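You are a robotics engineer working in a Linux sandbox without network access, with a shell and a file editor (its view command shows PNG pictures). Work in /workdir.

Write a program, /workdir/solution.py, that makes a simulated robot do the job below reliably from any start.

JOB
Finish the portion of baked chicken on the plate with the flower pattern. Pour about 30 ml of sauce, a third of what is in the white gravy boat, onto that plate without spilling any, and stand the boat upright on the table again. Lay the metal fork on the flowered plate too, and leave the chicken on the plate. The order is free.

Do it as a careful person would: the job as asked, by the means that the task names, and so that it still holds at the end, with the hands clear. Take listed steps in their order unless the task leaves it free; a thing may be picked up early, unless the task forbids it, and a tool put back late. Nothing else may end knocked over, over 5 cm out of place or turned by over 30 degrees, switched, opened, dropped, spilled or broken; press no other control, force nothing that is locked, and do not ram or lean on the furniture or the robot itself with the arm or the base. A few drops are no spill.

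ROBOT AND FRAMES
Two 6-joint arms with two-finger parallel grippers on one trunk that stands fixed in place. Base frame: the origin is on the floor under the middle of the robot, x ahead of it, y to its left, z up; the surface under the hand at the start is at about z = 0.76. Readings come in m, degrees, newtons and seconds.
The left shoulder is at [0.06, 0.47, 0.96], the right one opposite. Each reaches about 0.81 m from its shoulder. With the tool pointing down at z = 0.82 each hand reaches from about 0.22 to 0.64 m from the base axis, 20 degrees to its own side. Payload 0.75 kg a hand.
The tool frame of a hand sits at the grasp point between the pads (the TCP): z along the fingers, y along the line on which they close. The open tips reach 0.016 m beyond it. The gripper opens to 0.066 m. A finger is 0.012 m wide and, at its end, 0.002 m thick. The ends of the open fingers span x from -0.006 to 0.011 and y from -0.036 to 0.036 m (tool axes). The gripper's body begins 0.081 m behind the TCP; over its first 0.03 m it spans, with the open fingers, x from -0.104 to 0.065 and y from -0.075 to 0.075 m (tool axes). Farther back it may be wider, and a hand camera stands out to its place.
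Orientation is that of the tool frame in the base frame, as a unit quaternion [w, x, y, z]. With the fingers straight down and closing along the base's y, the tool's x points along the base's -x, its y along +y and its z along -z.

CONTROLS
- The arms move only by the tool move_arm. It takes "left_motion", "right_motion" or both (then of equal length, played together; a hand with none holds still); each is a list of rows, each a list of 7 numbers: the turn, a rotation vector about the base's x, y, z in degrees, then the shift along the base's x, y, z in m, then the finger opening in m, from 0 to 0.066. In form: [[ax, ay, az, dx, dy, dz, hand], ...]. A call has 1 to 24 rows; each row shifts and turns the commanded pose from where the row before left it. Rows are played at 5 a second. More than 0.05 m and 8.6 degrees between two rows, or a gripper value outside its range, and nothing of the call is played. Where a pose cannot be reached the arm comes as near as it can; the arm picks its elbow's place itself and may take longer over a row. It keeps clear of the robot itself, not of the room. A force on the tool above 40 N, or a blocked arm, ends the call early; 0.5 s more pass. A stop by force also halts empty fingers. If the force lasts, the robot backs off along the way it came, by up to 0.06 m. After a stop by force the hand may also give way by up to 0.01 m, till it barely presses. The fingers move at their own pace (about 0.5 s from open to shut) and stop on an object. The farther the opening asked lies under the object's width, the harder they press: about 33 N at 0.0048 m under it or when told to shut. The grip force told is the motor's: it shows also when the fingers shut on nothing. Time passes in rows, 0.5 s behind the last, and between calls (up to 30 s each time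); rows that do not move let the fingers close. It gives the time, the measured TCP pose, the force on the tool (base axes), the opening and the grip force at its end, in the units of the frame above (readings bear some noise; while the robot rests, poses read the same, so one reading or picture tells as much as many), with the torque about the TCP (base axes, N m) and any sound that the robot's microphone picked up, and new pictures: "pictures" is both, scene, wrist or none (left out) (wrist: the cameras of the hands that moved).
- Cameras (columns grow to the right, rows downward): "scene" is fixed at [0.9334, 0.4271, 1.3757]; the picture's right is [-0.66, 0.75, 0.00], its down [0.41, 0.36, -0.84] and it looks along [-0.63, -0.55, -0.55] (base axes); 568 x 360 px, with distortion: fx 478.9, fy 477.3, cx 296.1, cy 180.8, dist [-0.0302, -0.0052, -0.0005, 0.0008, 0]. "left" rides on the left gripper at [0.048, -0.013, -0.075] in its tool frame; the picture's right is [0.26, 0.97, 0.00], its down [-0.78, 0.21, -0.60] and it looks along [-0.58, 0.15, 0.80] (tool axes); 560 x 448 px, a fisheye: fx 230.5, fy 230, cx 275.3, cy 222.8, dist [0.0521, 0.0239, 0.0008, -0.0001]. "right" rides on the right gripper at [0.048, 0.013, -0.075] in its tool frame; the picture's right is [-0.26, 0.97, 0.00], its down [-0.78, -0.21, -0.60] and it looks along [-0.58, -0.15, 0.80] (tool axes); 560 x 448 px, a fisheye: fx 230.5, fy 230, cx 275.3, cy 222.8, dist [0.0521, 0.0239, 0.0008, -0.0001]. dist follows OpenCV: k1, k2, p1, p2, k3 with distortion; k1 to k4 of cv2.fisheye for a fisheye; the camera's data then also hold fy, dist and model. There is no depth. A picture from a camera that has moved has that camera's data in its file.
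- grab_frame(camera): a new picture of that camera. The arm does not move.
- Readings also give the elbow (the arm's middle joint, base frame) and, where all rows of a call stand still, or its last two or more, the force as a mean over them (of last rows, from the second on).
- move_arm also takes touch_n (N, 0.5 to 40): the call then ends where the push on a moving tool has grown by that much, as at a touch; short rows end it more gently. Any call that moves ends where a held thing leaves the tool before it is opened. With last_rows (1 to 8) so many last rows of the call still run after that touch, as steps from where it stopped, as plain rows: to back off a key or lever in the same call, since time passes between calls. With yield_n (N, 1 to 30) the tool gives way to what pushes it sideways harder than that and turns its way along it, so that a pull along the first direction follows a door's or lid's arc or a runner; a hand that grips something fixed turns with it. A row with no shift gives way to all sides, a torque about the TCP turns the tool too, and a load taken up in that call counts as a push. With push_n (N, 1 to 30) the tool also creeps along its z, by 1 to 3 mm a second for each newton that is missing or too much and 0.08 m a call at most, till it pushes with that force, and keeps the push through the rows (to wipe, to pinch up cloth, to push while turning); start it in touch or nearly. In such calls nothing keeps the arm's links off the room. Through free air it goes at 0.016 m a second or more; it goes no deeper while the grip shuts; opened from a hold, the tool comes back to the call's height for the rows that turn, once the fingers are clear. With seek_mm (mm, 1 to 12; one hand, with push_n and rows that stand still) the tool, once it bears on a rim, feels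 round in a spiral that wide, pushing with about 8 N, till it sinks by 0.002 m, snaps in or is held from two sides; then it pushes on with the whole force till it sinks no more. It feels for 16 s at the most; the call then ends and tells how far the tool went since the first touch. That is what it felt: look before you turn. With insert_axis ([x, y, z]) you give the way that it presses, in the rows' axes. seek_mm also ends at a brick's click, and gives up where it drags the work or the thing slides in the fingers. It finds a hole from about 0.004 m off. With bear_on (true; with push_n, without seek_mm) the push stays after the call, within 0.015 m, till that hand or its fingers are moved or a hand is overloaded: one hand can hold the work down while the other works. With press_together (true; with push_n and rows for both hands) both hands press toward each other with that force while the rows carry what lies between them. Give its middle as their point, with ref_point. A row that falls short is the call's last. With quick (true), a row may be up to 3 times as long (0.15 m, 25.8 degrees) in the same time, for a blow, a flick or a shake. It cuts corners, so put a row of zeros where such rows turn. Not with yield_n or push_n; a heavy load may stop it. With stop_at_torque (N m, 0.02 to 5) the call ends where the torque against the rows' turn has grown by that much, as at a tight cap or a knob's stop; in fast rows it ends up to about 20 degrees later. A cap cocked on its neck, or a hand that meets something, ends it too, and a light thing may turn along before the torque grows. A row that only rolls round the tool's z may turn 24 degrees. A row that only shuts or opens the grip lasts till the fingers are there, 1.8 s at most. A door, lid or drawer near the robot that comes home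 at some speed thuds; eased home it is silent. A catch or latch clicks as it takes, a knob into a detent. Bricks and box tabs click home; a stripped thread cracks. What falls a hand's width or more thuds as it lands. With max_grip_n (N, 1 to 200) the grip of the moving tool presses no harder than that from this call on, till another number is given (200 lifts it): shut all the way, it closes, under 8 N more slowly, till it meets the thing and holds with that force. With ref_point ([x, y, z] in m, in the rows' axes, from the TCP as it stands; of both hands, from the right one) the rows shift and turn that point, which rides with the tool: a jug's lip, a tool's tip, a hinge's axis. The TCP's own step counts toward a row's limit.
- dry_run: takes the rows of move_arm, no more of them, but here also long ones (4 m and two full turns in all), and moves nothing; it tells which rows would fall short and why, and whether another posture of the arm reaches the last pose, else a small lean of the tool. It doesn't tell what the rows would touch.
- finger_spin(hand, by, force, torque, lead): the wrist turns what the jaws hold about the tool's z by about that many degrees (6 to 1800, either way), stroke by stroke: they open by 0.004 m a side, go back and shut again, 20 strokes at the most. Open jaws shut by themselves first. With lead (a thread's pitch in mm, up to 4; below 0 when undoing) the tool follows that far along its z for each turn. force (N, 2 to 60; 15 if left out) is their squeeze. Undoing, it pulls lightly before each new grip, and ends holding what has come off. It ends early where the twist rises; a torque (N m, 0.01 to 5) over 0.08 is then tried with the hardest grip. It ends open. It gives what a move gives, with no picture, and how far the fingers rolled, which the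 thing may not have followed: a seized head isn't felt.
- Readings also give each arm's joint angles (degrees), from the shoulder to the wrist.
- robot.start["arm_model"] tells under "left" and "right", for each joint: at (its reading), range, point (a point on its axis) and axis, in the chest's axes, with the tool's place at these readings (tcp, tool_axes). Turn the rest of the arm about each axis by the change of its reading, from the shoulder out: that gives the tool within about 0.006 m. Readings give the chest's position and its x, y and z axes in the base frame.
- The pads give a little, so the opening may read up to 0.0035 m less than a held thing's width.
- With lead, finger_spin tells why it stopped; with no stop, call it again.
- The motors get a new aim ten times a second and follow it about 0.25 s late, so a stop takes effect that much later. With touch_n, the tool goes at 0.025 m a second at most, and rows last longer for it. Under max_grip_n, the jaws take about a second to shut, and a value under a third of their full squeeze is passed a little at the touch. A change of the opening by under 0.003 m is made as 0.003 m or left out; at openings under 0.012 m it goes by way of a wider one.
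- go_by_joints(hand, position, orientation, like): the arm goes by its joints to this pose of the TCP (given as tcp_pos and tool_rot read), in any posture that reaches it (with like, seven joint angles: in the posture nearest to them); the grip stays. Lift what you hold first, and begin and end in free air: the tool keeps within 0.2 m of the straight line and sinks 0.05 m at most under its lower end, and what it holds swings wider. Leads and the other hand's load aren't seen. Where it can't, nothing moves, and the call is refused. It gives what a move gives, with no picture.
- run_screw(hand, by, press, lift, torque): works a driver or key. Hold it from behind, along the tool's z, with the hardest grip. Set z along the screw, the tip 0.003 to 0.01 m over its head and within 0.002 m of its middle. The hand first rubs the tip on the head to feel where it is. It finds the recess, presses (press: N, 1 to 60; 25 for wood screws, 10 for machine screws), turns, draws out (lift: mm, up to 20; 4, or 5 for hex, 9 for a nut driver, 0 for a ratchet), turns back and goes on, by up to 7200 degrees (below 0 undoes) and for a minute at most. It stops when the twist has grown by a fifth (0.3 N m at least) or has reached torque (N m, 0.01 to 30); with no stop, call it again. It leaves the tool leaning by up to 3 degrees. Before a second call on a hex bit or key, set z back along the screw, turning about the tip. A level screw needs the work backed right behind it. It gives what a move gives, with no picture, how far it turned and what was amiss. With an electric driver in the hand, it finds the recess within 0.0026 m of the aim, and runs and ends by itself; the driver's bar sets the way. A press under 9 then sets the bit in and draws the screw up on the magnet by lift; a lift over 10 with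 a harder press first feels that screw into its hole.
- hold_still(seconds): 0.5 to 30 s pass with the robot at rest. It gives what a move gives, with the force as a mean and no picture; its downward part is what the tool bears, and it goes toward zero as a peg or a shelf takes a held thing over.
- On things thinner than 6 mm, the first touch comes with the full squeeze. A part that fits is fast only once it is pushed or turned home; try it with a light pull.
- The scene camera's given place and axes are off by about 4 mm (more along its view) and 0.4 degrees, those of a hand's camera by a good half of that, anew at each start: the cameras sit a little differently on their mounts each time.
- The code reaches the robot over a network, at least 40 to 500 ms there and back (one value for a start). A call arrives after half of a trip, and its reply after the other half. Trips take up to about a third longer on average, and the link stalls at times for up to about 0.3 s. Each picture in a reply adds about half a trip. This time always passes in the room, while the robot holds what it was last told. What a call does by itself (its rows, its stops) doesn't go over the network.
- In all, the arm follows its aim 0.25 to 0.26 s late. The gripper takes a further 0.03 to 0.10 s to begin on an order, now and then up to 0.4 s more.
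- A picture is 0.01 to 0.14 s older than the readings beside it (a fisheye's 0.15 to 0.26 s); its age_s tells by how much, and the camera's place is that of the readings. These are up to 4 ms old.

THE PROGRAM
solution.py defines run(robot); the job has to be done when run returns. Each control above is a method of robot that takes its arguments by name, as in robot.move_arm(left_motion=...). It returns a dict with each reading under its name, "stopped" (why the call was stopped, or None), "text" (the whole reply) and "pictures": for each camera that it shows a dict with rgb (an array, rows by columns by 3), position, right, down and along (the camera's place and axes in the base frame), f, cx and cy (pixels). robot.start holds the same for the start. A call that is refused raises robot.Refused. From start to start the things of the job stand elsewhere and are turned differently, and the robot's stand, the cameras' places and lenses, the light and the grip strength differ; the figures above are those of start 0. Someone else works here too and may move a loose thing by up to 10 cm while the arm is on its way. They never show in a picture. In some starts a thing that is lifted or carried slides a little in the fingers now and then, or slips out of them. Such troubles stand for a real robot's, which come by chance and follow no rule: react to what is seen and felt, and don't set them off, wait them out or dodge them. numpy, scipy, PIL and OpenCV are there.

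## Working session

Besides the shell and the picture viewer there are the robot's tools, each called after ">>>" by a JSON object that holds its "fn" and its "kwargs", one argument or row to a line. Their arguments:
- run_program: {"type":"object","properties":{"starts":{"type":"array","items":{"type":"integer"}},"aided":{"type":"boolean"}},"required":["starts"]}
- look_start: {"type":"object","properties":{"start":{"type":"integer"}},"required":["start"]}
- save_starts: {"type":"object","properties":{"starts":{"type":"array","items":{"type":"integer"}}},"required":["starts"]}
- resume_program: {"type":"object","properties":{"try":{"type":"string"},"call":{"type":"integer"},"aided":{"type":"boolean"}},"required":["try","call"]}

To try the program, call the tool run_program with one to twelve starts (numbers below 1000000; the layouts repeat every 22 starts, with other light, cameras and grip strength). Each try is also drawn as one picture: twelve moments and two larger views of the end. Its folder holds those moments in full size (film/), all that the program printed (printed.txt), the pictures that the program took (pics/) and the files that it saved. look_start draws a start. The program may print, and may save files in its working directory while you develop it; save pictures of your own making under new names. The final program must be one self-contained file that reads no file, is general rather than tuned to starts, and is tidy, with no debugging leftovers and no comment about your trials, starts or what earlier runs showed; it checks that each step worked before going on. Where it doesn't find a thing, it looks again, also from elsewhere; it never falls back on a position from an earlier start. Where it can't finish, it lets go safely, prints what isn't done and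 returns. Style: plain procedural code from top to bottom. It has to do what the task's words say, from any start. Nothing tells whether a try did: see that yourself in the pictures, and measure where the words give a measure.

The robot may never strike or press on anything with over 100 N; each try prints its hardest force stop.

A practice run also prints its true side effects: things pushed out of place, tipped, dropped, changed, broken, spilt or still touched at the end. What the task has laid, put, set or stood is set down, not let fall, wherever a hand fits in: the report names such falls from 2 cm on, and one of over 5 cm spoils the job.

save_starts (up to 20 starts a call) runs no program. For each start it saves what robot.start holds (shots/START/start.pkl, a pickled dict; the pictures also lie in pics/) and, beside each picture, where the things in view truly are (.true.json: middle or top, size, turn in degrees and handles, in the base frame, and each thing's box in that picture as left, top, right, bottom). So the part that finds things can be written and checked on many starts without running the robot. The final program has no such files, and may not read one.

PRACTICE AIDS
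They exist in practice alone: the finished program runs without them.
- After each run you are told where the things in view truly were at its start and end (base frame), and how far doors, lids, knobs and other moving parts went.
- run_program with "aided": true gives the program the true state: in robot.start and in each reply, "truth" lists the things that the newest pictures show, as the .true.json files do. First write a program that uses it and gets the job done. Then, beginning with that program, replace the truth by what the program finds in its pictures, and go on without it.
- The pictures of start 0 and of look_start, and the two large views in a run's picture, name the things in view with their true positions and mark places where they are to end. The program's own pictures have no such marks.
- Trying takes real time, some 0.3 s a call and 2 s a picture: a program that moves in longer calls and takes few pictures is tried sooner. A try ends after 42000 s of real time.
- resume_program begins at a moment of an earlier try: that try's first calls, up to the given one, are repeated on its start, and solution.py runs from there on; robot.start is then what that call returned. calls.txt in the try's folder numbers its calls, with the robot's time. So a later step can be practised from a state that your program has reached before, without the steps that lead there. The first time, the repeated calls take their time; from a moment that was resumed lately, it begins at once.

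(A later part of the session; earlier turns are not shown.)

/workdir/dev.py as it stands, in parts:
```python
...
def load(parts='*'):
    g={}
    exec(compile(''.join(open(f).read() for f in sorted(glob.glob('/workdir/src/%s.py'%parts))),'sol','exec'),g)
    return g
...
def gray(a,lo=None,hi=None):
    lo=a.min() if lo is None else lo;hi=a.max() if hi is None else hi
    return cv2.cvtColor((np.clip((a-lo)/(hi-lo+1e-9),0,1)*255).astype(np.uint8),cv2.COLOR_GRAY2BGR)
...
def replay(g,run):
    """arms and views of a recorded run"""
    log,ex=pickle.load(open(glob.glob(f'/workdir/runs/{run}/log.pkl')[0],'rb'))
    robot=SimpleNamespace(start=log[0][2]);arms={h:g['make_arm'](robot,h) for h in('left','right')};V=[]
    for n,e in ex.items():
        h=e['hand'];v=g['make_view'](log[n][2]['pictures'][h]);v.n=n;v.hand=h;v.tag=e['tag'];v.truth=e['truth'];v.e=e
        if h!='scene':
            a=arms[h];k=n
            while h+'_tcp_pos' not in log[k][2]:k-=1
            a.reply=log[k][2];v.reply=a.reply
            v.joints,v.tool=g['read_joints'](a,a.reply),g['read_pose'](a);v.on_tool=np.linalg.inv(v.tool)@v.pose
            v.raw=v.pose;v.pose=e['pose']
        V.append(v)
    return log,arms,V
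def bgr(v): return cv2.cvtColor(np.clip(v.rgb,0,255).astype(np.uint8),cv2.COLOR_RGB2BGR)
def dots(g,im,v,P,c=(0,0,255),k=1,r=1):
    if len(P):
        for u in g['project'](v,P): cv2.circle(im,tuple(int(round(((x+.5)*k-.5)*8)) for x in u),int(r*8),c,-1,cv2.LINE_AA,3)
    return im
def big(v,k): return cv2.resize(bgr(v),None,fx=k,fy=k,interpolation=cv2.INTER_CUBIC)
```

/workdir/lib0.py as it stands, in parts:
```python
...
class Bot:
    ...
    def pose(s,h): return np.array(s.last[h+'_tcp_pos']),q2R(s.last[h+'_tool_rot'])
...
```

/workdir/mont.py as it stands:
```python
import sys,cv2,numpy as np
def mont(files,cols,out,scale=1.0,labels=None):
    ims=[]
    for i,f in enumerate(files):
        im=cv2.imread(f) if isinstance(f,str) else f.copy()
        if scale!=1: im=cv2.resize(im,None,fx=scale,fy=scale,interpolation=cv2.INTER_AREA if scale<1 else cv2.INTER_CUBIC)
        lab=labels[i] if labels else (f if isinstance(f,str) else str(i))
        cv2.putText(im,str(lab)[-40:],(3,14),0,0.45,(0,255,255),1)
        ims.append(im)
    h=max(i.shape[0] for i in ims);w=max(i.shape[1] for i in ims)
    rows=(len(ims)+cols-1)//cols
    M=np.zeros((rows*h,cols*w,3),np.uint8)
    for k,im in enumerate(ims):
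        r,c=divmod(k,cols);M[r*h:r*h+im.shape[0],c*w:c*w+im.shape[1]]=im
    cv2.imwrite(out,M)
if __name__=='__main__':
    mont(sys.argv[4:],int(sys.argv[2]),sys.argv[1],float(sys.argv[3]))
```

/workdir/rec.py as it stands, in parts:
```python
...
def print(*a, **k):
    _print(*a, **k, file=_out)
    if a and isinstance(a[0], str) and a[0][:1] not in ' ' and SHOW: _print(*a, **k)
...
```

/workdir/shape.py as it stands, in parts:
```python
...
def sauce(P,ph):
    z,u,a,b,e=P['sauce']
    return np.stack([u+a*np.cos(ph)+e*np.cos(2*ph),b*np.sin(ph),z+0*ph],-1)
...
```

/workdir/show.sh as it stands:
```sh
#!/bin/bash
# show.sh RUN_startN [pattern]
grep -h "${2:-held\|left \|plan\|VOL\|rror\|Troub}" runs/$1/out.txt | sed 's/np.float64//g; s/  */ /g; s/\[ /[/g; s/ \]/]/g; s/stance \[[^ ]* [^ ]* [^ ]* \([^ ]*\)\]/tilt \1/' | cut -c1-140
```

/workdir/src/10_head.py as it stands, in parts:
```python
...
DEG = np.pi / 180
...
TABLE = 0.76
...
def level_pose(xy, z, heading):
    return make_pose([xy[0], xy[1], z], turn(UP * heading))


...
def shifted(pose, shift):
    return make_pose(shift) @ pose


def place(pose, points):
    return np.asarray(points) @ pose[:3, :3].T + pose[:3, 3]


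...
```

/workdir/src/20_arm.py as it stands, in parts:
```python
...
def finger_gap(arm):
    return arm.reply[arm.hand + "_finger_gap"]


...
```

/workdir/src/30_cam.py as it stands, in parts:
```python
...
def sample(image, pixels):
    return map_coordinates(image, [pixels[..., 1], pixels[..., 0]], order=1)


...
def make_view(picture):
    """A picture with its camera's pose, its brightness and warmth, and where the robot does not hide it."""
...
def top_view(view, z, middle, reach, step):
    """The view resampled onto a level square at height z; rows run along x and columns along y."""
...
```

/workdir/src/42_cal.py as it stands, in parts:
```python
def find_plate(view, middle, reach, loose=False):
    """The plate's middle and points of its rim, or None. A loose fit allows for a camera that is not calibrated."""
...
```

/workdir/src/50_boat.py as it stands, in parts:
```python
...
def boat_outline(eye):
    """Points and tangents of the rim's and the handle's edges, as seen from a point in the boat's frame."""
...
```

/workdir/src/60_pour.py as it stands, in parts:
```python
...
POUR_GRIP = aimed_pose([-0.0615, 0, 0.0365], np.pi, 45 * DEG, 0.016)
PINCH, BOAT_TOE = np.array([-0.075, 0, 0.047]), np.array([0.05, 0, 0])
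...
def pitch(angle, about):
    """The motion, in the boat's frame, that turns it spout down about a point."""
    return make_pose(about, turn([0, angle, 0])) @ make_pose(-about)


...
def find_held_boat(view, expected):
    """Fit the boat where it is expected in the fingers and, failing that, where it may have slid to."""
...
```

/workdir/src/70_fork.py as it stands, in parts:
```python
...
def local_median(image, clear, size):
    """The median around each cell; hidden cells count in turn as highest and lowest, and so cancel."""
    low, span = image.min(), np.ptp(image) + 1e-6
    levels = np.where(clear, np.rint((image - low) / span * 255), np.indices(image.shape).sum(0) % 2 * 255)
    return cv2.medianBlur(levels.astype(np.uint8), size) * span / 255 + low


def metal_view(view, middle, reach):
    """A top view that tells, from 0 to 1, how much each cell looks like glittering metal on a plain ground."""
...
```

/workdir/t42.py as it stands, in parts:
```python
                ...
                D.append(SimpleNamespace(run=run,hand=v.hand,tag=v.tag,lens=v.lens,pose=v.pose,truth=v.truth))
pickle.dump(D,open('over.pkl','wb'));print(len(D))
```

>>> {"fn": "run_program", "kwargs": {
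  "starts": [3,6,7,10,11],
  "aided": true
}}

```text
start 3: the program ran to its end; ended at 145 s after 97 calls; force stops 0; side effects: none; picture: runs/019_start3/film.png
truly, at the start (base frame, m): gravy boat middle [0.34, 0.215, 0.797], turned 90.0 degrees; flowered plate middle [0.54, 0.1, 0.771], turned 90.0 degrees; table top [0.58, 0.25, 0.76], turned 90.0 degrees; dinner fork middle [0.389, -0.087, 0.768], turned 180.0 degrees; lump of baked cheese with spinach middle [0.431, 0.376, 0.769]; baked cheese curd middle [0.46, 0.392, 0.768]; spinach clump middle [0.438, 0.427, 0.768]; baked cheese curd middle [0.508, 0.398, 0.767]; pepper mill middle [0.41, -0.145, 0.85], turned 90.0 degrees; salt shaker middle [0.32, -0.15, 0.804], turned 90.0 degrees; baked chicken thigh middle [0.582, 0.371, 0.776]; spinach clump middle [0.526, 0.434, 0.769]; foil-lined baking pan middle [0.598, 0.401, 0.788], turned -10.0 degrees; lump of baked cheese with spinach middle [0.441, 0.497, 0.767]; baked chicken thigh middle [0.5, 0.495, 0.776]; spinach clump middle [0.556, 0.459, 0.772]
truly, at the end (base frame, m): gravy boat middle [0.342, 0.212, 0.797], turned 89.0 degrees; flowered plate middle [0.54, 0.1, 0.771], turned 90.0 degrees; table top [0.58, 0.25, 0.76], turned 90.0 degrees; dinner fork middle [0.389, -0.087, 0.768], turned 180.0 degrees; lump of baked cheese with spinach middle [0.431, 0.376, 0.769]; baked cheese curd middle [0.46, 0.392, 0.768]; spinach clump middle [0.438, 0.427, 0.768]; baked cheese curd middle [0.508, 0.398, 0.767]; baked chicken thigh middle [0.582, 0.371, 0.776]; baked chicken thigh middle [0.5, 0.495, 0.776]; spinach clump middle [0.556, 0.459, 0.772]; foil-lined baking pan middle [0.598, 0.401, 0.788], turned -10.0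 degrees; dinner plate middle [0.43, -0.35, 0.779], turned 90.0 degrees; dinner plate middle [0.43, -0.35, 0.772], turned 90.0 degrees; pepper mill middle [0.41, -0.145, 0.85], turned 90.0 degrees; baked chicken thigh middle [0.589, 0.073, 0.789]
CRASH 0, 0)
  File "solution.py", line 1084, in pour_once
    confirm_plate(arm, dish, plate_before)
    ~~~~~~~~~~~~~^^^^^^^^^^^^^^^^^^^^^^^^^
  File "solution.py", line 729, in confirm_plate
    raise Trouble("the plate is no longer where it was")
<run_path>.Trouble: the plate is no longer where it was

start 6: the program ran to its end; ended at 361 s after 192 calls; force stops 0; side effects: none; picture: runs/019_start6/film.png
truly, at the start (base frame, m): gravy boat middle [0.39, 0.165, 0.797], turned 90.0 degrees; flowered plate middle [0.59, 0.05, 0.771], turned 90.0 degrees; table top [0.63, 0.2, 0.76], turned 90.0 degrees; dinner fork middle [0.397, -0.119, 0.766], turned 0.0 degrees; pepper mill middle [0.46, -0.195, 0.85], turned 90.0 degrees; salt shaker middle [0.37, -0.2, 0.804], turned 90.0 degrees; lump of baked cheese with spinach middle [0.481, 0.326, 0.769]; tumbler middle [0.59, -0.22, 0.806], turned 90.0 degrees; baked cheese curd middle [0.51, 0.342, 0.768]; spinach clump middle [0.488, 0.377, 0.768]; baked cheese curd middle [0.558, 0.348, 0.767]; baked chicken thigh middle [0.639, 0.023, 0.789]; dinner plate middle [0.48, -0.4, 0.779], turned 90.0 degrees; dinner plate middle [0.48, -0.4, 0.772], turned 90.0 degrees; lump of baked cheese with spinach middle [0.491, 0.447, 0.767]; spinach clump middle [0.576, 0.384, 0.769]
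truly, at the end (base frame, m): gravy boat middle [0.389, 0.16, 0.797], turned 92.0 degrees; flowered plate middle [0.59, 0.05, 0.771], turned 90.0 degrees; table top [0.63, 0.2, 0.76], turned 90.0 degrees; dinner fork middle [0.532, 0.035, 0.784], turned 86.0 degrees; pepper mill middle [0.46, -0.195, 0.85], turned 90.0 degrees; dinner plate middle [0.48, -0.4, 0.779], turned 90.0 degrees; dinner plate middle [0.48, -0.4, 0.772], turned 90.0 degrees; salt shaker middle [0.37, -0.2, 0.804], turned 90.0 degrees; spinach clump middle [0.488, 0.377, 0.768]; lump of baked cheese with spinach middle [0.481, 0.326, 0.769]; baked cheese curd middle [0.51, 0.342, 0.768]; baked chicken thigh middle [0.55, 0.445, 0.776]; baked cheese curd middle [0.558, 0.348, 0.767]; spinach clump middle [0.576, 0.384, 0.769]; lid middle [0.41, 0.66, 0.821], turned 94.0 degrees; spinach clump middle [0.606, 0.409, 0.772]
VOL 88.9 30.8

start 7: the program ran to its end; ended at 331 s after 193 calls; force stops 0; side effects: none; picture: runs/019_start7/film.png
truly, at the start (base frame, m): gravy boat middle [0.34, 0.115, 0.797], turned 90.0 degrees; flowered plate middle [0.54, 0.0, 0.771], turned 90.0 degrees; table top [0.58, 0.15, 0.76], turned 90.0 degrees; dinner fork middle [0.307, -0.098, 0.768], turned -108.0 degrees; pepper mill middle [0.41, -0.245, 0.85], turned 90.0 degrees; salt shaker middle [0.32, -0.25, 0.804], turned 90.0 degrees; tumbler middle [0.54, -0.27, 0.806], turned 90.0 degrees; lump of baked cheese with spinach middle [0.431, 0.276, 0.769]; baked chicken thigh middle [0.589, -0.027, 0.789]; baked cheese curd middle [0.46, 0.292, 0.768]; dinner plate middle [0.43, -0.45, 0.779], turned 90.0 degrees; spinach clump middle [0.438, 0.327, 0.768]; dinner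 plate middle [0.43, -0.45, 0.772], turned 90.0 degrees; tumbler middle [0.655, -0.26, 0.806], turned 90.0 degrees; baked cheese curd middle [0.508, 0.298, 0.767]
truly, at the end (base frame, m): gravy boat middle [0.34, 0.112, 0.797], turned 91.0 degrees; flowered plate middle [0.54, 0.0, 0.771], turned 90.0 degrees; table top [0.58, 0.15, 0.76], turned 90.0 degrees; dinner fork middle [0.487, 0.002, 0.78], turned -89.0 degrees; pepper mill middle [0.41, -0.245, 0.85], turned 90.0 degrees; lump of baked cheese with spinach middle [0.441, 0.397, 0.767]; salt shaker middle [0.32, -0.25, 0.804], turned 90.0 degrees; dinner plate middle [0.43, -0.45, 0.779], turned 90.0 degrees; spinach clump middle [0.438, 0.327, 0.768]; dinner plate middle [0.43, -0.45, 0.772], turned 90.0 degrees; baked chicken thigh middle [0.5, 0.395, 0.776]; lump of baked cheese with spinach middle [0.431, 0.276, 0.769]; baked cheese curd middle [0.46, 0.292, 0.768]; lid middle [0.36, 0.61, 0.821], turned 94.0 degrees; spinach clump middle [0.526, 0.334, 0.769]; baked cheese curd middle [0.508, 0.298, 0.767]
VOL 86.5 35.5

start 10: the program ran to its end; ended at 482 s after 229 calls; force stops 0; side effects: none; picture: runs/019_start10/film.png
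truly, at the start (base frame, m): gravy boat middle [0.34, 0.165, 0.797], turned 90.0 degrees; flowered plate middle [0.54, 0.05, 0.771], turned 90.0 degrees; table top [0.58, 0.2, 0.76], turned 90.0 degrees; dinner fork middle [0.403, -0.131, 0.768], turned -177.0 degrees; pepper mill middle [0.41, -0.195, 0.85], turned 90.0 degrees; salt shaker middle [0.32, -0.2, 0.804], turned 90.0 degrees; tumbler middle [0.54, -0.22, 0.806], turned 90.0 degrees; dinner plate middle [0.43, -0.4, 0.779], turned 90.0 degrees; baked chicken thigh middle [0.589, 0.023, 0.789]; dinner plate middle [0.43, -0.4, 0.772], turned 90.0 degrees; lump of baked cheese with spinach middle [0.431, 0.326, 0.769]; tumbler middle [0.655, -0.21, 0.806], turned 90.0 degrees; baked cheese curd middle [0.46, 0.342, 0.768]; spinach clump middle [0.438, 0.377, 0.768]
truly, at the end (base frame, m): gravy boat middle [0.34, 0.161, 0.797], turned 90.0 degrees; flowered plate middle [0.54, 0.05, 0.771], turned 90.0 degrees; table top [0.58, 0.2, 0.76], turned 90.0 degrees; dinner fork middle [0.452, -0.105, 0.768], turned -177.0 degrees; pepper mill middle [0.41, -0.195, 0.85], turned 90.0 degrees; dinner plate middle [0.43, -0.4, 0.779], turned 90.0 degrees; dinner plate middle [0.43, -0.4, 0.772], turned 90.0 degrees; spinach clump middle [0.438, 0.377, 0.768]; lump of baked cheese with spinach middle [0.431, 0.326, 0.769]; lump of baked cheese with spinach middle [0.441, 0.447, 0.767]; baked cheese curd middle [0.46, 0.342, 0.768]; baked chicken thigh middle [0.5, 0.445, 0.776]; salt shaker middle [0.32, -0.2, 0.804], turned 90.0 degrees; baked cheese curd middle [0.508, 0.348, 0.767]; spinach clump middle [0.526, 0.384, 0.769]; spinach clump middle [0.556, 0.409, 0.772]
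VOL 89.1 31.8
T the fork is no longer where it was
T the fork is no longer where it was
T the fork is no longer where it was

start 11: the program ran to its end; ended at 222 s after 126 calls; force stops 0; side effects: none; picture: runs/019_start11/film.png
truly, at the start (base frame, m): gravy boat middle [0.34, 0.165, 0.797], turned 90.0 degrees; flowered plate middle [0.54, 0.05, 0.771], turned 90.0 degrees; table top [0.58, 0.2, 0.76], turned 90.0 degrees; dinner fork middle [0.409, -0.131, 0.768], turned 177.0 degrees; pepper mill middle [0.41, -0.195, 0.85], turned 90.0 degrees; salt shaker middle [0.32, -0.2, 0.804], turned 90.0 degrees; tumbler middle [0.54, -0.22, 0.806], turned 90.0 degrees; lump of baked cheese with spinach middle [0.431, 0.326, 0.769]; baked chicken thigh middle [0.589, 0.023, 0.789]; baked cheese curd middle [0.46, 0.342, 0.768]; spinach clump middle [0.438, 0.377, 0.768]; baked cheese curd middle [0.508, 0.348, 0.767]; dinner plate middle [0.43, -0.4, 0.779], turned 90.0 degrees; tumbler middle [0.655, -0.21, 0.806], turned 90.0 degrees; dinner plate middle [0.43, -0.4, 0.772], turned 90.0 degrees; baked chicken thigh middle [0.582, 0.321, 0.776]
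truly, at the end (base frame, m): gravy boat middle [0.343, 0.161, 0.797], turned 90.0 degrees; flowered plate middle [0.54, 0.05, 0.771], turned 90.0 degrees; table top [0.58, 0.2, 0.76], turned 90.0 degrees; dinner fork middle [0.409, -0.131, 0.768], turned 177.0 degrees; lump of baked cheese with spinach middle [0.431, 0.326, 0.769]; baked cheese curd middle [0.46, 0.342, 0.768]; spinach clump middle [0.438, 0.377, 0.768]; baked cheese curd middle [0.508, 0.348, 0.767]; lump of baked cheese with spinach middle [0.441, 0.447, 0.767]; spinach clump middle [0.526, 0.384, 0.769]; baked chicken thigh middle [0.582, 0.321, 0.776]; baked chicken thigh middle [0.5, 0.445, 0.776]; spinach clump middle [0.556, 0.409, 0.772]; foil-lined baking pan middle [0.598, 0.351, 0.788], turned -10.0 degrees; pepper mill middle [0.41, -0.195, 0.85], turned 90.0 degrees; dinner plate middle [0.43, -0.4, 0.779], turned 90.0 degrees
CRASH ^^^^^^^^^^^^^^^^^^^^^^^^^^^^^^^^
  File "solution.py", line 1062, in let_sauce_run
    boat = see_held_boat(arm, least=0.003)
  File "solution.py", line 929, in see_held_boat
    raise Trouble("the boat is not to be seen in the fingers")
<run_path>.Trouble: the boat is not to be seen in the fingers
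```

```bash
cd /workdir; grep -B3 -A1 "shifts" runs/019_start3/out.txt; for s in 7 11; do echo == $s; ./show.sh 019_start$s "held\|left \|plan\|VOL\|near \|at \["; done
```

```text
   held t 114.6 0.8 slip [ 0.  35.9 -0.7] [-2.4  0.1 -0.2] stance [  0.514   0.122 -59.25   21.33 ] low 0.0356 gap 0.0083 32.7 true 22
   plate 0.1 0.65 66 [0.5415 0.0879 0.7783]
   plate 0.12 0.69 62 [0.5494 0.1004 0.7836]
   plate shifts []
   held t 121.0 0.77 slip [-0.  35.9 -0.7] [-2.5  0.1 -0.2] stance [  0.516   0.121 -59.056  21.179] low 0.0368 gap 0.0083 32.6 true 21
== 7
 cal left 4 cost 23.4 [-0.1 -0.2 -0.3 2. 0. 2.1] [0.9 -0. -1.] [0.537 -0.0059 0.7811]
plan [-28. 21. -66. 21.] 4.9
 near 0.86 [1.1 -2.1 -0.2] [-0.2 -0.2 0.3]
 near 0.83 [1. 1.8 1.1] [0.1 -0.4 -1.1]
 near 1.0 [-0.3 0.3 0.1] [0.1 -0. 0.9]
 at [0.4 0.6 0.7] [-0.2 -0.1 -0.]
 held t 106.3 0.95 slip [0.2 0. -0.2] [-3.6 0.5 -0.3] tilt 0.048 low 0.0021 gap 0.008 24.7 true 0
 held t 112.0 0.85 slip [0.7 10.5 -0.2] [-4. 0.2 -1.3] tilt 5.328 low 0.0026 gap 0.0083 7.0 true 5
 held t 116.4 0.89 slip [0.4 22.4 0.2] [-4.2 0.3 -1.1] tilt 11.935 low 0.0032 gap 0.0083 7.4 true 12
 held t 118.5 0.94 slip [0.1 35.2 -0.2] [-3.5 0.3 0.2] tilt 19.362 low 0.0039 gap 0.0083 7.6 true 20
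 held t 122.9 0.9 slip [0.1 35.3 -0.1] [-3.5 0.4 0.2] tilt 19.453 low 0.0183 gap 0.0083 24.9 true 20
 held t 125.9 0.88 slip [0.1 35.3 -0.4] [-3.3 0. 0.1] tilt 20.905 low 0.0352 gap 0.0083 24.8 true 21
 held t 129.6 0.79 slip [0.1 35.3 -0.4] [-3.8 0.1 0.4] tilt 20.436 low 0.0407 gap 0.0083 24.2 true 21
 held t 133.2 0.71 slip [0.1 35.3 -0.3] [-3.7 0.2 0.4] tilt 20.447 low 0.0378 gap 0.0083 24.6 true 21
 held t 136.0 0.55 slip [-0.2 35.2 -0.4] [-3.2 0.2 0.] tilt 20.864 low 0.0341 gap 0.0083 24.9 true 21
 held t 141.0 0.62 slip [0.7 33.9 0.1] [-4.7 -0.1 0.5] tilt 32.361 low 0.024 gap 0.0083 25.5 true 33
 left 86.5 tilt 32.4 flow 0.0
 held t 145.5 0.73 slip [0.7 34.2 -0.1] [-4.9 0. 0.6] tilt 36.165 low 0.0249 gap 0.0083 25.1 true 37
 left 86.5 tilt 35.9 flow 0.0
 held t 148.6 0.6 slip [0.7 34.8 -0.1] [-5.3 0.1 1.] tilt 38.322 low 0.0268 gap 0.0083 24.8 true 39
 left 85.3 tilt 38.3 flow 0.37
 held t 150.3 0.58 slip [0.8 34.8 -0.1] [-5.9 0.1 1.1] tilt 39.306 low 0.0288 gap 0.0083 24.5 true 40
 left 84.1 tilt 39.3 flow 0.64
 held t 152.3 0.65 slip [1. 34.9 0.] [-6. 0. 1.2] tilt 40.967 low 0.0328 gap 0.0083 24.8 true 41
 left 81.6 tilt 40.9 flow 1.1
 held t 155.2 0.6 slip [0.9 34.9 -0.2] [-5.5 0.1 1.] tilt 41.405 low 0.0373 gap 0.0083 24.3 true 42
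 left 78.3 tilt 41.4 flow 0.99
 held t 158.1 0.6 slip [0.7 34.9 -0.1] [-5.6 0.1 1.] tilt 42.788 low 0.0356 gap 0.0083 25.4 true 43
 left 74.2 tilt 42.7 flow 1.17
 held t 160.9 0.6 slip [0.6 35. 0.3] [-4. 0.3 0.3] tilt 44.147 low 0.0326 gap 0.0083 24.9 true 45
 left 69.9 tilt 44.0 flow 1.27
 held t 162.7 0.54 slip [1.1 34.8 0.] [-4.8 -0.1 0.7] tilt 44.875 low 0.0319 gap 0.0083 24.8 true 46
 left 67.2 tilt 44.9 flow 1.34
 held t 164.5 0.52 slip [0.9 34.7 -0.1] [-5.7 0. 1.1] tilt 45.79 low 0.0304 gap 0.0083 25.0 true 46
 left 64.3 tilt 45.9 flow 1.42
 held t 166.2 0.53 slip [0.7 34.7 0.1] [-5. 0.1 0.8] tilt 46.11 low 0.0307 gap 0.0083 25.2 true 47
 left 61.9 tilt 46.2 flow 1.27
 held t 169.1 0.51 slip [0.9 34.8 0.1] [-4.9 -0. 0.7] tilt 45.533 low 0.0286 gap 0.0083 25.2 true 46
 left 59.3 tilt 45.6 flow 0.8
 held t 170.8 0.54 slip [0.8 35. 0.2] [-3.7 0.1 0.3] tilt 45.751 low 0.0289 gap 0.0083 24.8 true 46
 left 58.0 tilt 45.6 flow 0.71
 held t 173.7 0.54 slip [0.8 34.8 0.1] [-5. 0. 0.7] tilt 46.573 low 0.025 gap 0.0083 24.8 true 47
 left 55.4 tilt 46.6 flow 0.76
 held t 184.5 0.67 slip [0.6 35.5 -0.] [-3.8 0. 0.3] tilt 21.7 low 0.0312 gap 0.0083 25.1 true 22
 held t 188.4 0.76 slip [0.4 35.1 0.2] [-4.3 0.1 0.5] tilt 21.751 low 0.0268 gap 0.0083 25.0 true 22
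 held t 192.2 0.78 slip [0.4 35.2 -0.] [-4.2 -0.1 0.5] tilt 21.722 low 0.0295 gap 0.0083 24.5 true 22
 held t 194.8 0.77 slip [0.3 35.2 -0.2] [-4. -0.5 0.5] tilt 21.189 low 0.0334 gap 0.0083 24.7 true 22
 held t 205.8 0.89 slip [1. 1.3 1.] [-4.2 0.3 -1.6] tilt 1.364 low 0.002 gap 0.0083 5.0 true 1
 near 0.86 [-0.5 -1.7 -2.1] [-0.1 -0. 0.4]
VOL 86.52907211665462 50.99393563820947 35.535136478445146
 fork plan right 9.2 ([[0.978, -0.0, -0.208, -0.015], [-0.0, -1.0, 0.0, 0.0], [-0.208, 0.0, -0.978, 0.02]], array([-0.06, 0.]), (0.091999999
 near fork 0.58 -7 -1 1
 near fork 0.37 -10 1 -2
 at [0.8 0.2 -1.] [-0.3 0.2 0.1]
== 11
 cal left 4 cost 7.1 [-0.5 -0.1 0. 1.9 -1.3 -2.1] [-0.9 1.6 2.3] [0.5431 0.0464 0.7813]
plan [-21. 28. -59. 21.] 4.6
 near 0.9 [-1.2 -3.3 -0.4] [-0.1 -0.3 0.3]
 near 0.85 [0.5 1.6 1.2] [0.2 -0.6 -1.3]
 near 0.78 [-0.3 0.1 -0.2] [0.1 -0.7 -0.1]
 at [-0.4 0.3 -0.6] [-0.1 0.1 -0.3]
 held t 113.2 0.9 slip [0.3 0.1 0.3] [-3.8 0.5 -0.9] tilt -0.027 low 0.0009 gap 0.0078 25.9 true 0
 held t 119.0 0.83 slip [-0.1 11. -0.3] [-4.4 0.3 -1.8] tilt 5.484 low 0.002 gap 0.0082 9.0 true 6
 held t 122.8 0.88 slip [-0.1 23.3 -0.1] [-4.4 0.3 -0.9] tilt 12.099 low 0.0033 gap 0.0084 9.0 true 12
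 held t 125.4 0.83 slip [-0.5 35.3 -0.6] [-4. 0.5 0.3] tilt 18.974 low 0.004 gap 0.0084 9.5 true 20
 held t 130.6 0.89 slip [-0.2 35.4 -0.4] [-3.9 0.4 0.2] tilt 19.221 low 0.0162 gap 0.0082 26.6 true 20
 held t 134.4 0.89 slip [-0.2 35.5 -0.4] [-3.6 0.4 0.] tilt 20.829 low 0.0345 gap 0.0082 26.0 true 21
 held t 137.2 0.79 slip [-0.3 35.3 -0.6] [-4.4 0.2 0.4] tilt 20.595 low 0.0354 gap 0.0082 26.7 true 21
 held t 140.0 0.75 slip [-0.4 35.5 -0.5] [-4.4 0.3 0.3] tilt 21.361 low 0.0321 gap 0.0082 26.2 true 22
 held t 143.0 0.75 slip [0.1 35.8 -0.5] [-3.6 0. -0.1] tilt 21.369 low 0.0337 gap 0.0082 26.3 true 22
 held t 146.0 0.67 slip [0.2 35.5 -0.4] [-4.4 0.1 0.4] tilt 21.588 low 0.0333 gap 0.0082 25.9 true 22
 held t 152.2 0.64 slip [0.1 35.4 -0.7] [-3.6 -0.3 -0.1] tilt 33.95 low 0.0253 gap 0.0082 26.0 true 34
 left 86.1 tilt 33.9 flow 0.0
 held t 156.0 0.61 slip [0. 35.3 -0.7] [-3.8 -0.3 0.1] tilt 35.798 low 0.027 gap 0.0082 25.3 true 36
 left 86.1 tilt 35.8 flow 0.0
 held t 158.4 0.56 slip [-0.4 35.2 -0.6] [-4.5 0.4 0.3] tilt 37.284 low 0.0274 gap 0.0082 25.9 true 38
 left 85.7 tilt 37.4 flow 0.16
 held t 160.8 0.61 slip [0.1 35.2 -0.7] [-4.3 -0.1 0.3] tilt 39.105 low 0.0296 gap 0.0082 26.3 true 40
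 left 84.1 tilt 39.2 flow 0.61
 held t 164.5 0.58 slip [0.3 35.1 -0.6] [-5.4 0.2 0.8] tilt 40.284 low 0.0348 gap 0.0082 26.4 true 41
 left 80.3 tilt 40.6 flow 0.84
 held t 168.1 0.6 slip [0. 35.4 -0.8] [-3.9 -0.3 0.1] tilt 41.784 low 0.0366 gap 0.0082 25.9 true 42
 left 76.1 tilt 41.7 flow 0.95
 held t 171.6 0.64 slip [0.2 35. -0.8] [-6.1 0.3 1.1] tilt 42.669 low 0.0323 gap 0.0082 26.3 true 43
 left 71.6 tilt 43.0 flow 1.05
 held t 173.8 0.62 slip [-0.2 36.1 -0.4] [-2.4 0.4 -0.7] tilt 45.302 low 0.0332 gap 0.0082 26.5 true 45
 left 68.2 tilt 44.6 flow 1.33
 held t 176.0 0.53 slip [-0. 36. -0.2] [-3.3 0.4 -0.4] tilt 46.108 low 0.0329 gap 0.0082 26.1 true 46
 left 64.9 tilt 45.4 flow 1.3
 held t 179.6 0.47 slip [-0.5 35.1 0.] [-3.8 0.7 -0.] tilt 46.151 low 0.0325 gap 0.0082 25.8 true 47
 held t 191.3 0.74 slip [0.1 35.7 -0.6] [-4. 0.1 0.2] tilt 21.084 low 0.0371 gap 0.0082 25.6 true 21
 held t 194.3 0.77 slip [-0. 35.7 -0.6] [-3.7 0.1 0.] tilt 21.238 low 0.0324 gap 0.0082 26.1 true 22
 held t 198.4 0.81 slip [-0.3 35.6 -0.5] [-3.9 0.4 0.2] tilt 21.456 low 0.0294 gap 0.0082 26.2 true 22
 held t 202.5 0.83 slip [-0.3 35.5 -0.5] [-3.9 0.5 0.3] tilt 21.182 low 0.0311 gap 0.0082 26.2 true 22
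 held t 205.2 0.87 slip [-0.3 35.4 -0.5] [-3.8 0.4 0.2] tilt 20.627 low 0.0367 gap 0.0082 25.9 true 21
 held t 218.0 0.94 slip [0. 0.8 0.1] [-4.5 0.8 -1.4] tilt 0.642 low 0.0019 gap 0.0083 7.7 true 1
 boat = see_held_boat(arm, least=0.003)
 File "solution.py", line 929, in see_held_boat
```

```bash
cd /workdir && for s in 6 7 10; do echo == $s; sed -n '/^VOL/,$p' runs/019_start$s/out.txt | grep -v "plate 0\|^  File\|^    [a-z~^]\|  boat\|mill\| cal " | sed 's/np.float64//g; s/  */ /g; s/.name.: .dinner fork., //; s/.size.: [^]]*], //' | cut -c1-200; done
```

```text
== 6
VOL 88.890681820819 58.097525096094245 30.793156724724753
 fork 0.21 [ 0.39 -0.112] -4
 fork 0.37 [ 0.726 -0.152] -140
 fork 0.15 [ 0.652 -0.184] 4
 fork 0.49 [ 0.402 -0.118] 0
 fork 0.51 [ 0.408 -0.122] 0
 fork 0.53 [ 0.408 -0.123] 0
 fork plan right 8.3 ([[-0.914, 0.0, 0.407, -0.018], [-0.112, 0.961, -0.252, 0.003], [-0.391, -0.276, -0.878, 0.023]], array([-0.06, 0. ]), (0.03849999999999998))
 near fork 0.61 -18 1 0
 near fork 0.5 15 -1 1
 at [-0. 0.1 0.7] [-0.1 -0.2 -0.2]
 gap 0.0067
 laid [ 2.5 -1.8 -1.5] 0.0064 [0.5346 0.0483 0.7817]
 after 0.28 [-0.002 -0.025] {'centre': [0.532, 0.035, 0.784], 'yaw': 86.0, 'tilt': 12, 'foot_top_z': [0.768, 0.8]}
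== 7
VOL 86.52907211665462 50.99393563820947 35.535136478445146
 fork 0.2 [ 0.382 -0.072] 68
 fork 0.39 [ 0.294 -0.1 ] -104
 fork 0.56 [ 0.3 -0.1] -108
 fork 0.59 [ 0.303 -0.094] -108
 fork plan right 9.2 ([[0.978, -0.0, -0.208, -0.015], [-0.0, -1.0, 0.0, 0.0], [-0.208, 0.0, -0.978, 0.02]], array([-0.06, 0. ]), (0.09199999999999997))
 near fork 0.58 -7 -1 1
 near fork 0.37 -10 1 -2
 at [ 0.8 0.2 -1. ] [-0.3 0.2 0.1]
 gap 0.007
 laid [ 0.8 -0. -1. ] 0.0013 [0.4715 0.0065 0.7817]
 after 0.29 [ 0.004 -0.002] {'centre': [0.487, 0.002, 0.78], 'yaw': -89.0, 'tilt': 174, 'foot_top_z': [0.768, 0.793]}
== 10
VOL 89.05137627546982 57.28361415692494 31.76776211854488
 fork 0.17 [ 0.434 -0.062] 120
 fork 0.35 [ 0.674 -0.156] -140
 fork 0.25 [ 0.588 -0.194] -176
 fork 0.61 [ 0.398 -0.132] -176
 fork 0.65 [ 0.404 -0.138] 180
 fork 0.67 [ 0.404 -0.137] 180
 fork plan right 12.6 ([[0.914, -0.0, -0.407, 0.008], [0.165, -0.914, 0.372, -0.004], [-0.372, -0.407, -0.835, 0.023]], array([-0.06, -0. ]), (0.06899999999999995))
 fork 0.53 [ 0.39 -0.143] -176
 fork plan left inf None
 near fork 0.57 12 1 1
 near fork 0.39 -25 -11 -2
TROUBLE the fork is no longer where it was
 fork 0.23 [ 0.438 -0.128] 176
 fork 0.58 [ 0.45 -0.114] 180
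 fork 0.58 [ 0.45 -0.113] 180
 fork plan right 10.2 ([[0.914, -0.0, -0.407, 0.008], [0.165, -0.914, 0.372, -0.004], [-0.372, -0.407, -0.835, 0.023]], array([-0.059, 0.012]), (0.06899999999999995))
 near fork 0.51 5 -2 -2
 near fork 0.45 -25 -1 5
TROUBLE the fork is no longer where it was
 fork 0.2 [ 0.436 -0.122] 176
 fork 0.39 [ 0.678 -0.15 ] -140
 fork 0.22 [ 0.584 -0.196] -176
 fork 0.48 [ 0.438 -0.108] 180
 fork 0.56 [ 0.448 -0.114] 180
 fork 0.56 [ 0.449 -0.113] 180
 fork plan right 10.1 ([[0.914, -0.0, -0.407, 0.008], [0.165, -0.914, 0.372, -0.004], [-0.372, -0.407, -0.835, 0.023]], array([-0.059, 0.012]), (0.06899999999999995))
 near fork 0.48 7 0 -1
 near fork 0.4 -25 -3 4
TROUBLE the fork is no longer where it was
```

```bash
cd /workdir && cat > t46.py <<'EOF'
from dev import *
g=load();globals().update(g);ims=[];L=[]
for run,ts in (('019_start7',(129.6,141.0,166.2)),('019_start11',(137.2,173.8,179.6))):
    log,arms,V=replay(g,run)
    H=[v for v in V if v.tag=='held' and v.hand=='left']
    ref=[v for v in H if abs(v.reply['t']-ts[0])<.05][0]
    B,sh=find_held_boat(ref,ref.e['tool']@np.linalg.inv(pitch(-35.3*DEG,PINCH)@shifted(POUR_GRIP,[-.003,0,0])));load=np.linalg.inv(ref.e['tool'])@B
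    for t in ts:
        v=[v for v in H if abs(v.reply['t']-t)<.05][0];B=v.e['tool']@load
        P,T=boat_outline(place(np.linalg.inv(B),v.pose[:3,3]));im=np.clip((big(v,2)/255.)**.6*255,0,255).astype(np.uint8)
        dots(g,im,v,place(B,P),k=2,r=.9);ims.append(im[0:520,250:850]);L.append(f'{run[9:]} {t}')
mont(ims,3,'v/a.png',.85,L)
EOF
python3 t46.py
```

```text
(no output)
```

View /workdir/v/a.png

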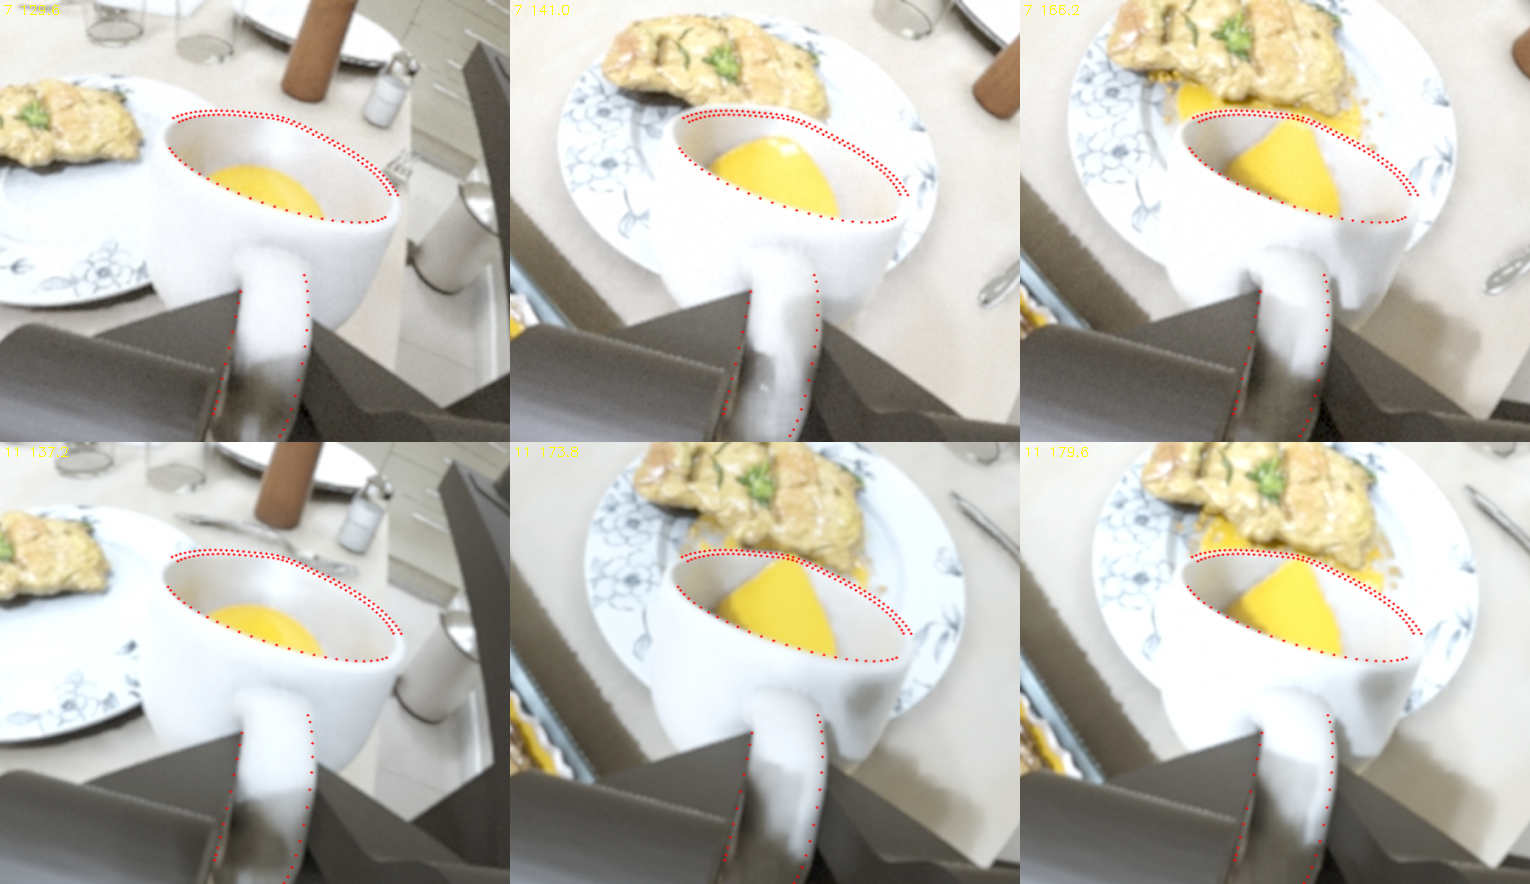

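```bash
cd /workdir && cat > t47.py <<'EOF'
from dev import *
g=load();globals().update(g);ims=[];L=[]
for run in ('019_start10','019_start6'):
    log,arms,V=replay(g,run)
    N=[v for v in V if v.tag=='fork' and v.hand!='scene' and abs(v.reply[v.hand+'_finger_gap']-.024)<.002 and v.e['tool'][2,3]>.795]
    for v in N[-2:]+[V[-2],V[-1]][:2*(run[-1]=='6')]:
        t=v.truth['dinner fork'];F=level_pose(t['centre'],t['centre'][2]-.008,t['yaw']*DEG)
        top=metal_view(v,F[:3,3],.16);ims+=[cv2.resize(bgr(v)[:,56:504],(161,161),interpolation=cv2.INTER_AREA),cv2.remap(bgr(v),top.pixels,None,1),gray(top.metal,0,1)];L+=[run[9:],'','']
log,arms,V=replay(g,'019_start7')
for v in V[-2:]:
        t=v.truth['dinner fork'];F=level_pose(t['centre'],t['centre'][2]-.008,t['yaw']*DEG)
        top=metal_view(v,F[:3,3],.16);ims+=[cv2.resize(bgr(v)[:,56:504],(161,161),interpolation=cv2.INTER_AREA),cv2.remap(bgr(v),top.pixels,None,1),gray(top.metal,0,1)];L+=['7','','']
mont(ims,6,'v/a.png',1.6,L)
EOF
python3 t47.py
```

```text
(no output)
```

View /workdir/v/a.png

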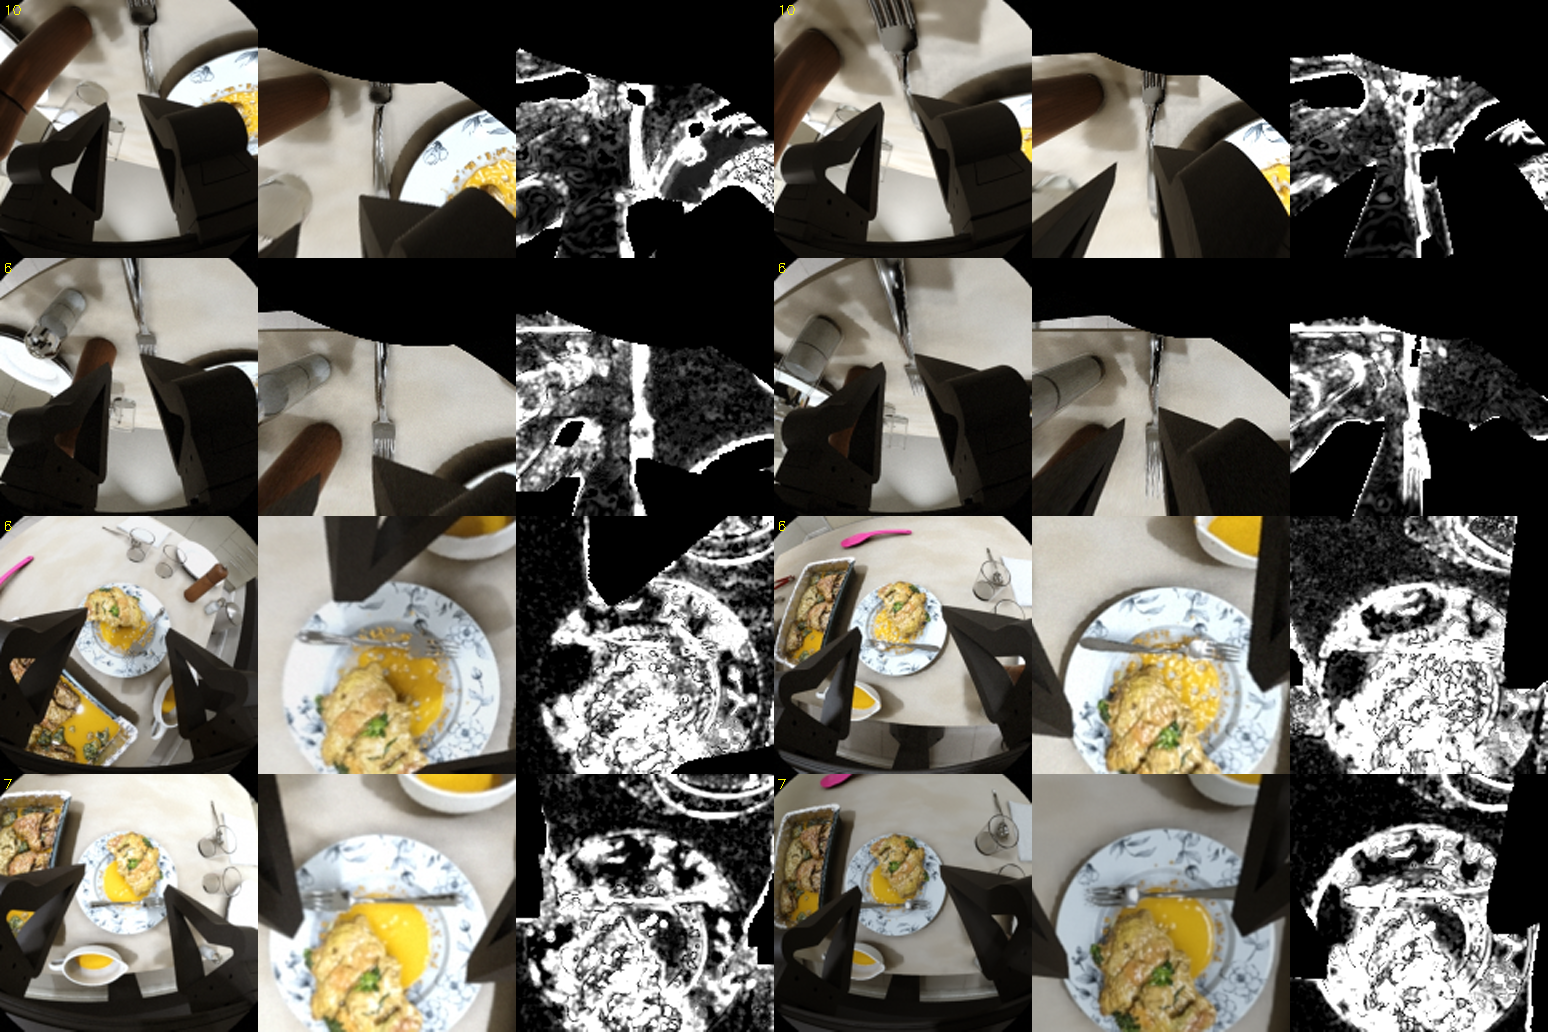

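```bash
cd /workdir && cat > t48.py <<'EOF'
from dev import *
import os
g=load();globals().update(g)
D=[]
for run in sorted(os.listdir('runs')):
    if run[:3] in('015','017','018','019') and os.path.exists(f'runs/{run}/log.pkl'):
        try: log,arms,V=replay(g,run)
        except Exception as e: print(run,e);continue
        for v in V:
            if v.hand!='scene' and v.tag in('over','fork','boat','after') and v.pose[2,3]>1.03 and v.pose[2,2]<-.7 and v.reply[v.hand+'_finger_gap']>.06:
                pl=np.array(v.truth['flowered plate']['centre'])
                if np.linalg.norm((v.pose[:3,3]-pl)[:2])>.33: continue
                if any(d.run==run and np.allclose(d.pose,v.pose,atol=.012) and d.truth['dinner fork']==v.truth['dinner fork'] for d in D): continue
                import io,contextlib
                with contextlib.redirect_stdout(io.StringIO()): p=find_plate(v,pl,.05)
                D.append(SimpleNamespace(run=run,hand=v.hand,tag=v.tag,lens=v.lens,pose=v.pose,truth=v.truth,plate=p[0] if p else pl+[0,0,.01],n=v.n))
pickle.dump(D,open('over.pkl','wb'));print(len(D))
EOF
python3 t48.py
cat > t49.py <<'EOF'
from dev import *
g=load();globals().update(g);ims=[];L=[]
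for d in pickle.load(open('over.pkl','rb')):
    c=np.array(d.truth['dinner fork']['centre'])
    if c[2]<.772 or np.linalg.norm((d.pose[:3,3]-d.plate)[:2])>.22: continue
    v=make_view(d.lens);v.pose=d.pose
    top=top_view(v,TABLE+.02,d.plate+[-.03,0,0],.17,.002)
    red=sample(np.log(v.rgb[...,0]+12),top.pixels);sauce=sample(v.sauce,top.pixels)
    on=(np.linalg.norm((top.points-d.plate)[...,:2],axis=2)<.131)&top.clear
    white=local_median(cv2.dilate(red,np.ones((3,3))),on&(sauce<.3),35)
    dark=np.clip((white-cv2.morphologyEx(red,cv2.MORPH_CLOSE,np.ones((2,2)))-.12)/.3,0,1)*np.clip((.45-sauce)/.15,0,1)*on
    warm=np.clip((sauce-np.median(sauce[on&(sauce<.3)]))/.1,0,1)
    ims+=[cv2.remap(bgr(v),top.pixels,None,1),gray(dark,0,1),gray(dark*warm,0,1)];L+=[d.run[:3]+d.run[9:]+d.hand[0],'','']
print(len(ims)//3);mont(ims[:45],9,'v/a.png',1,L)
EOF
python3 t49.py
```

```text
94
13
```

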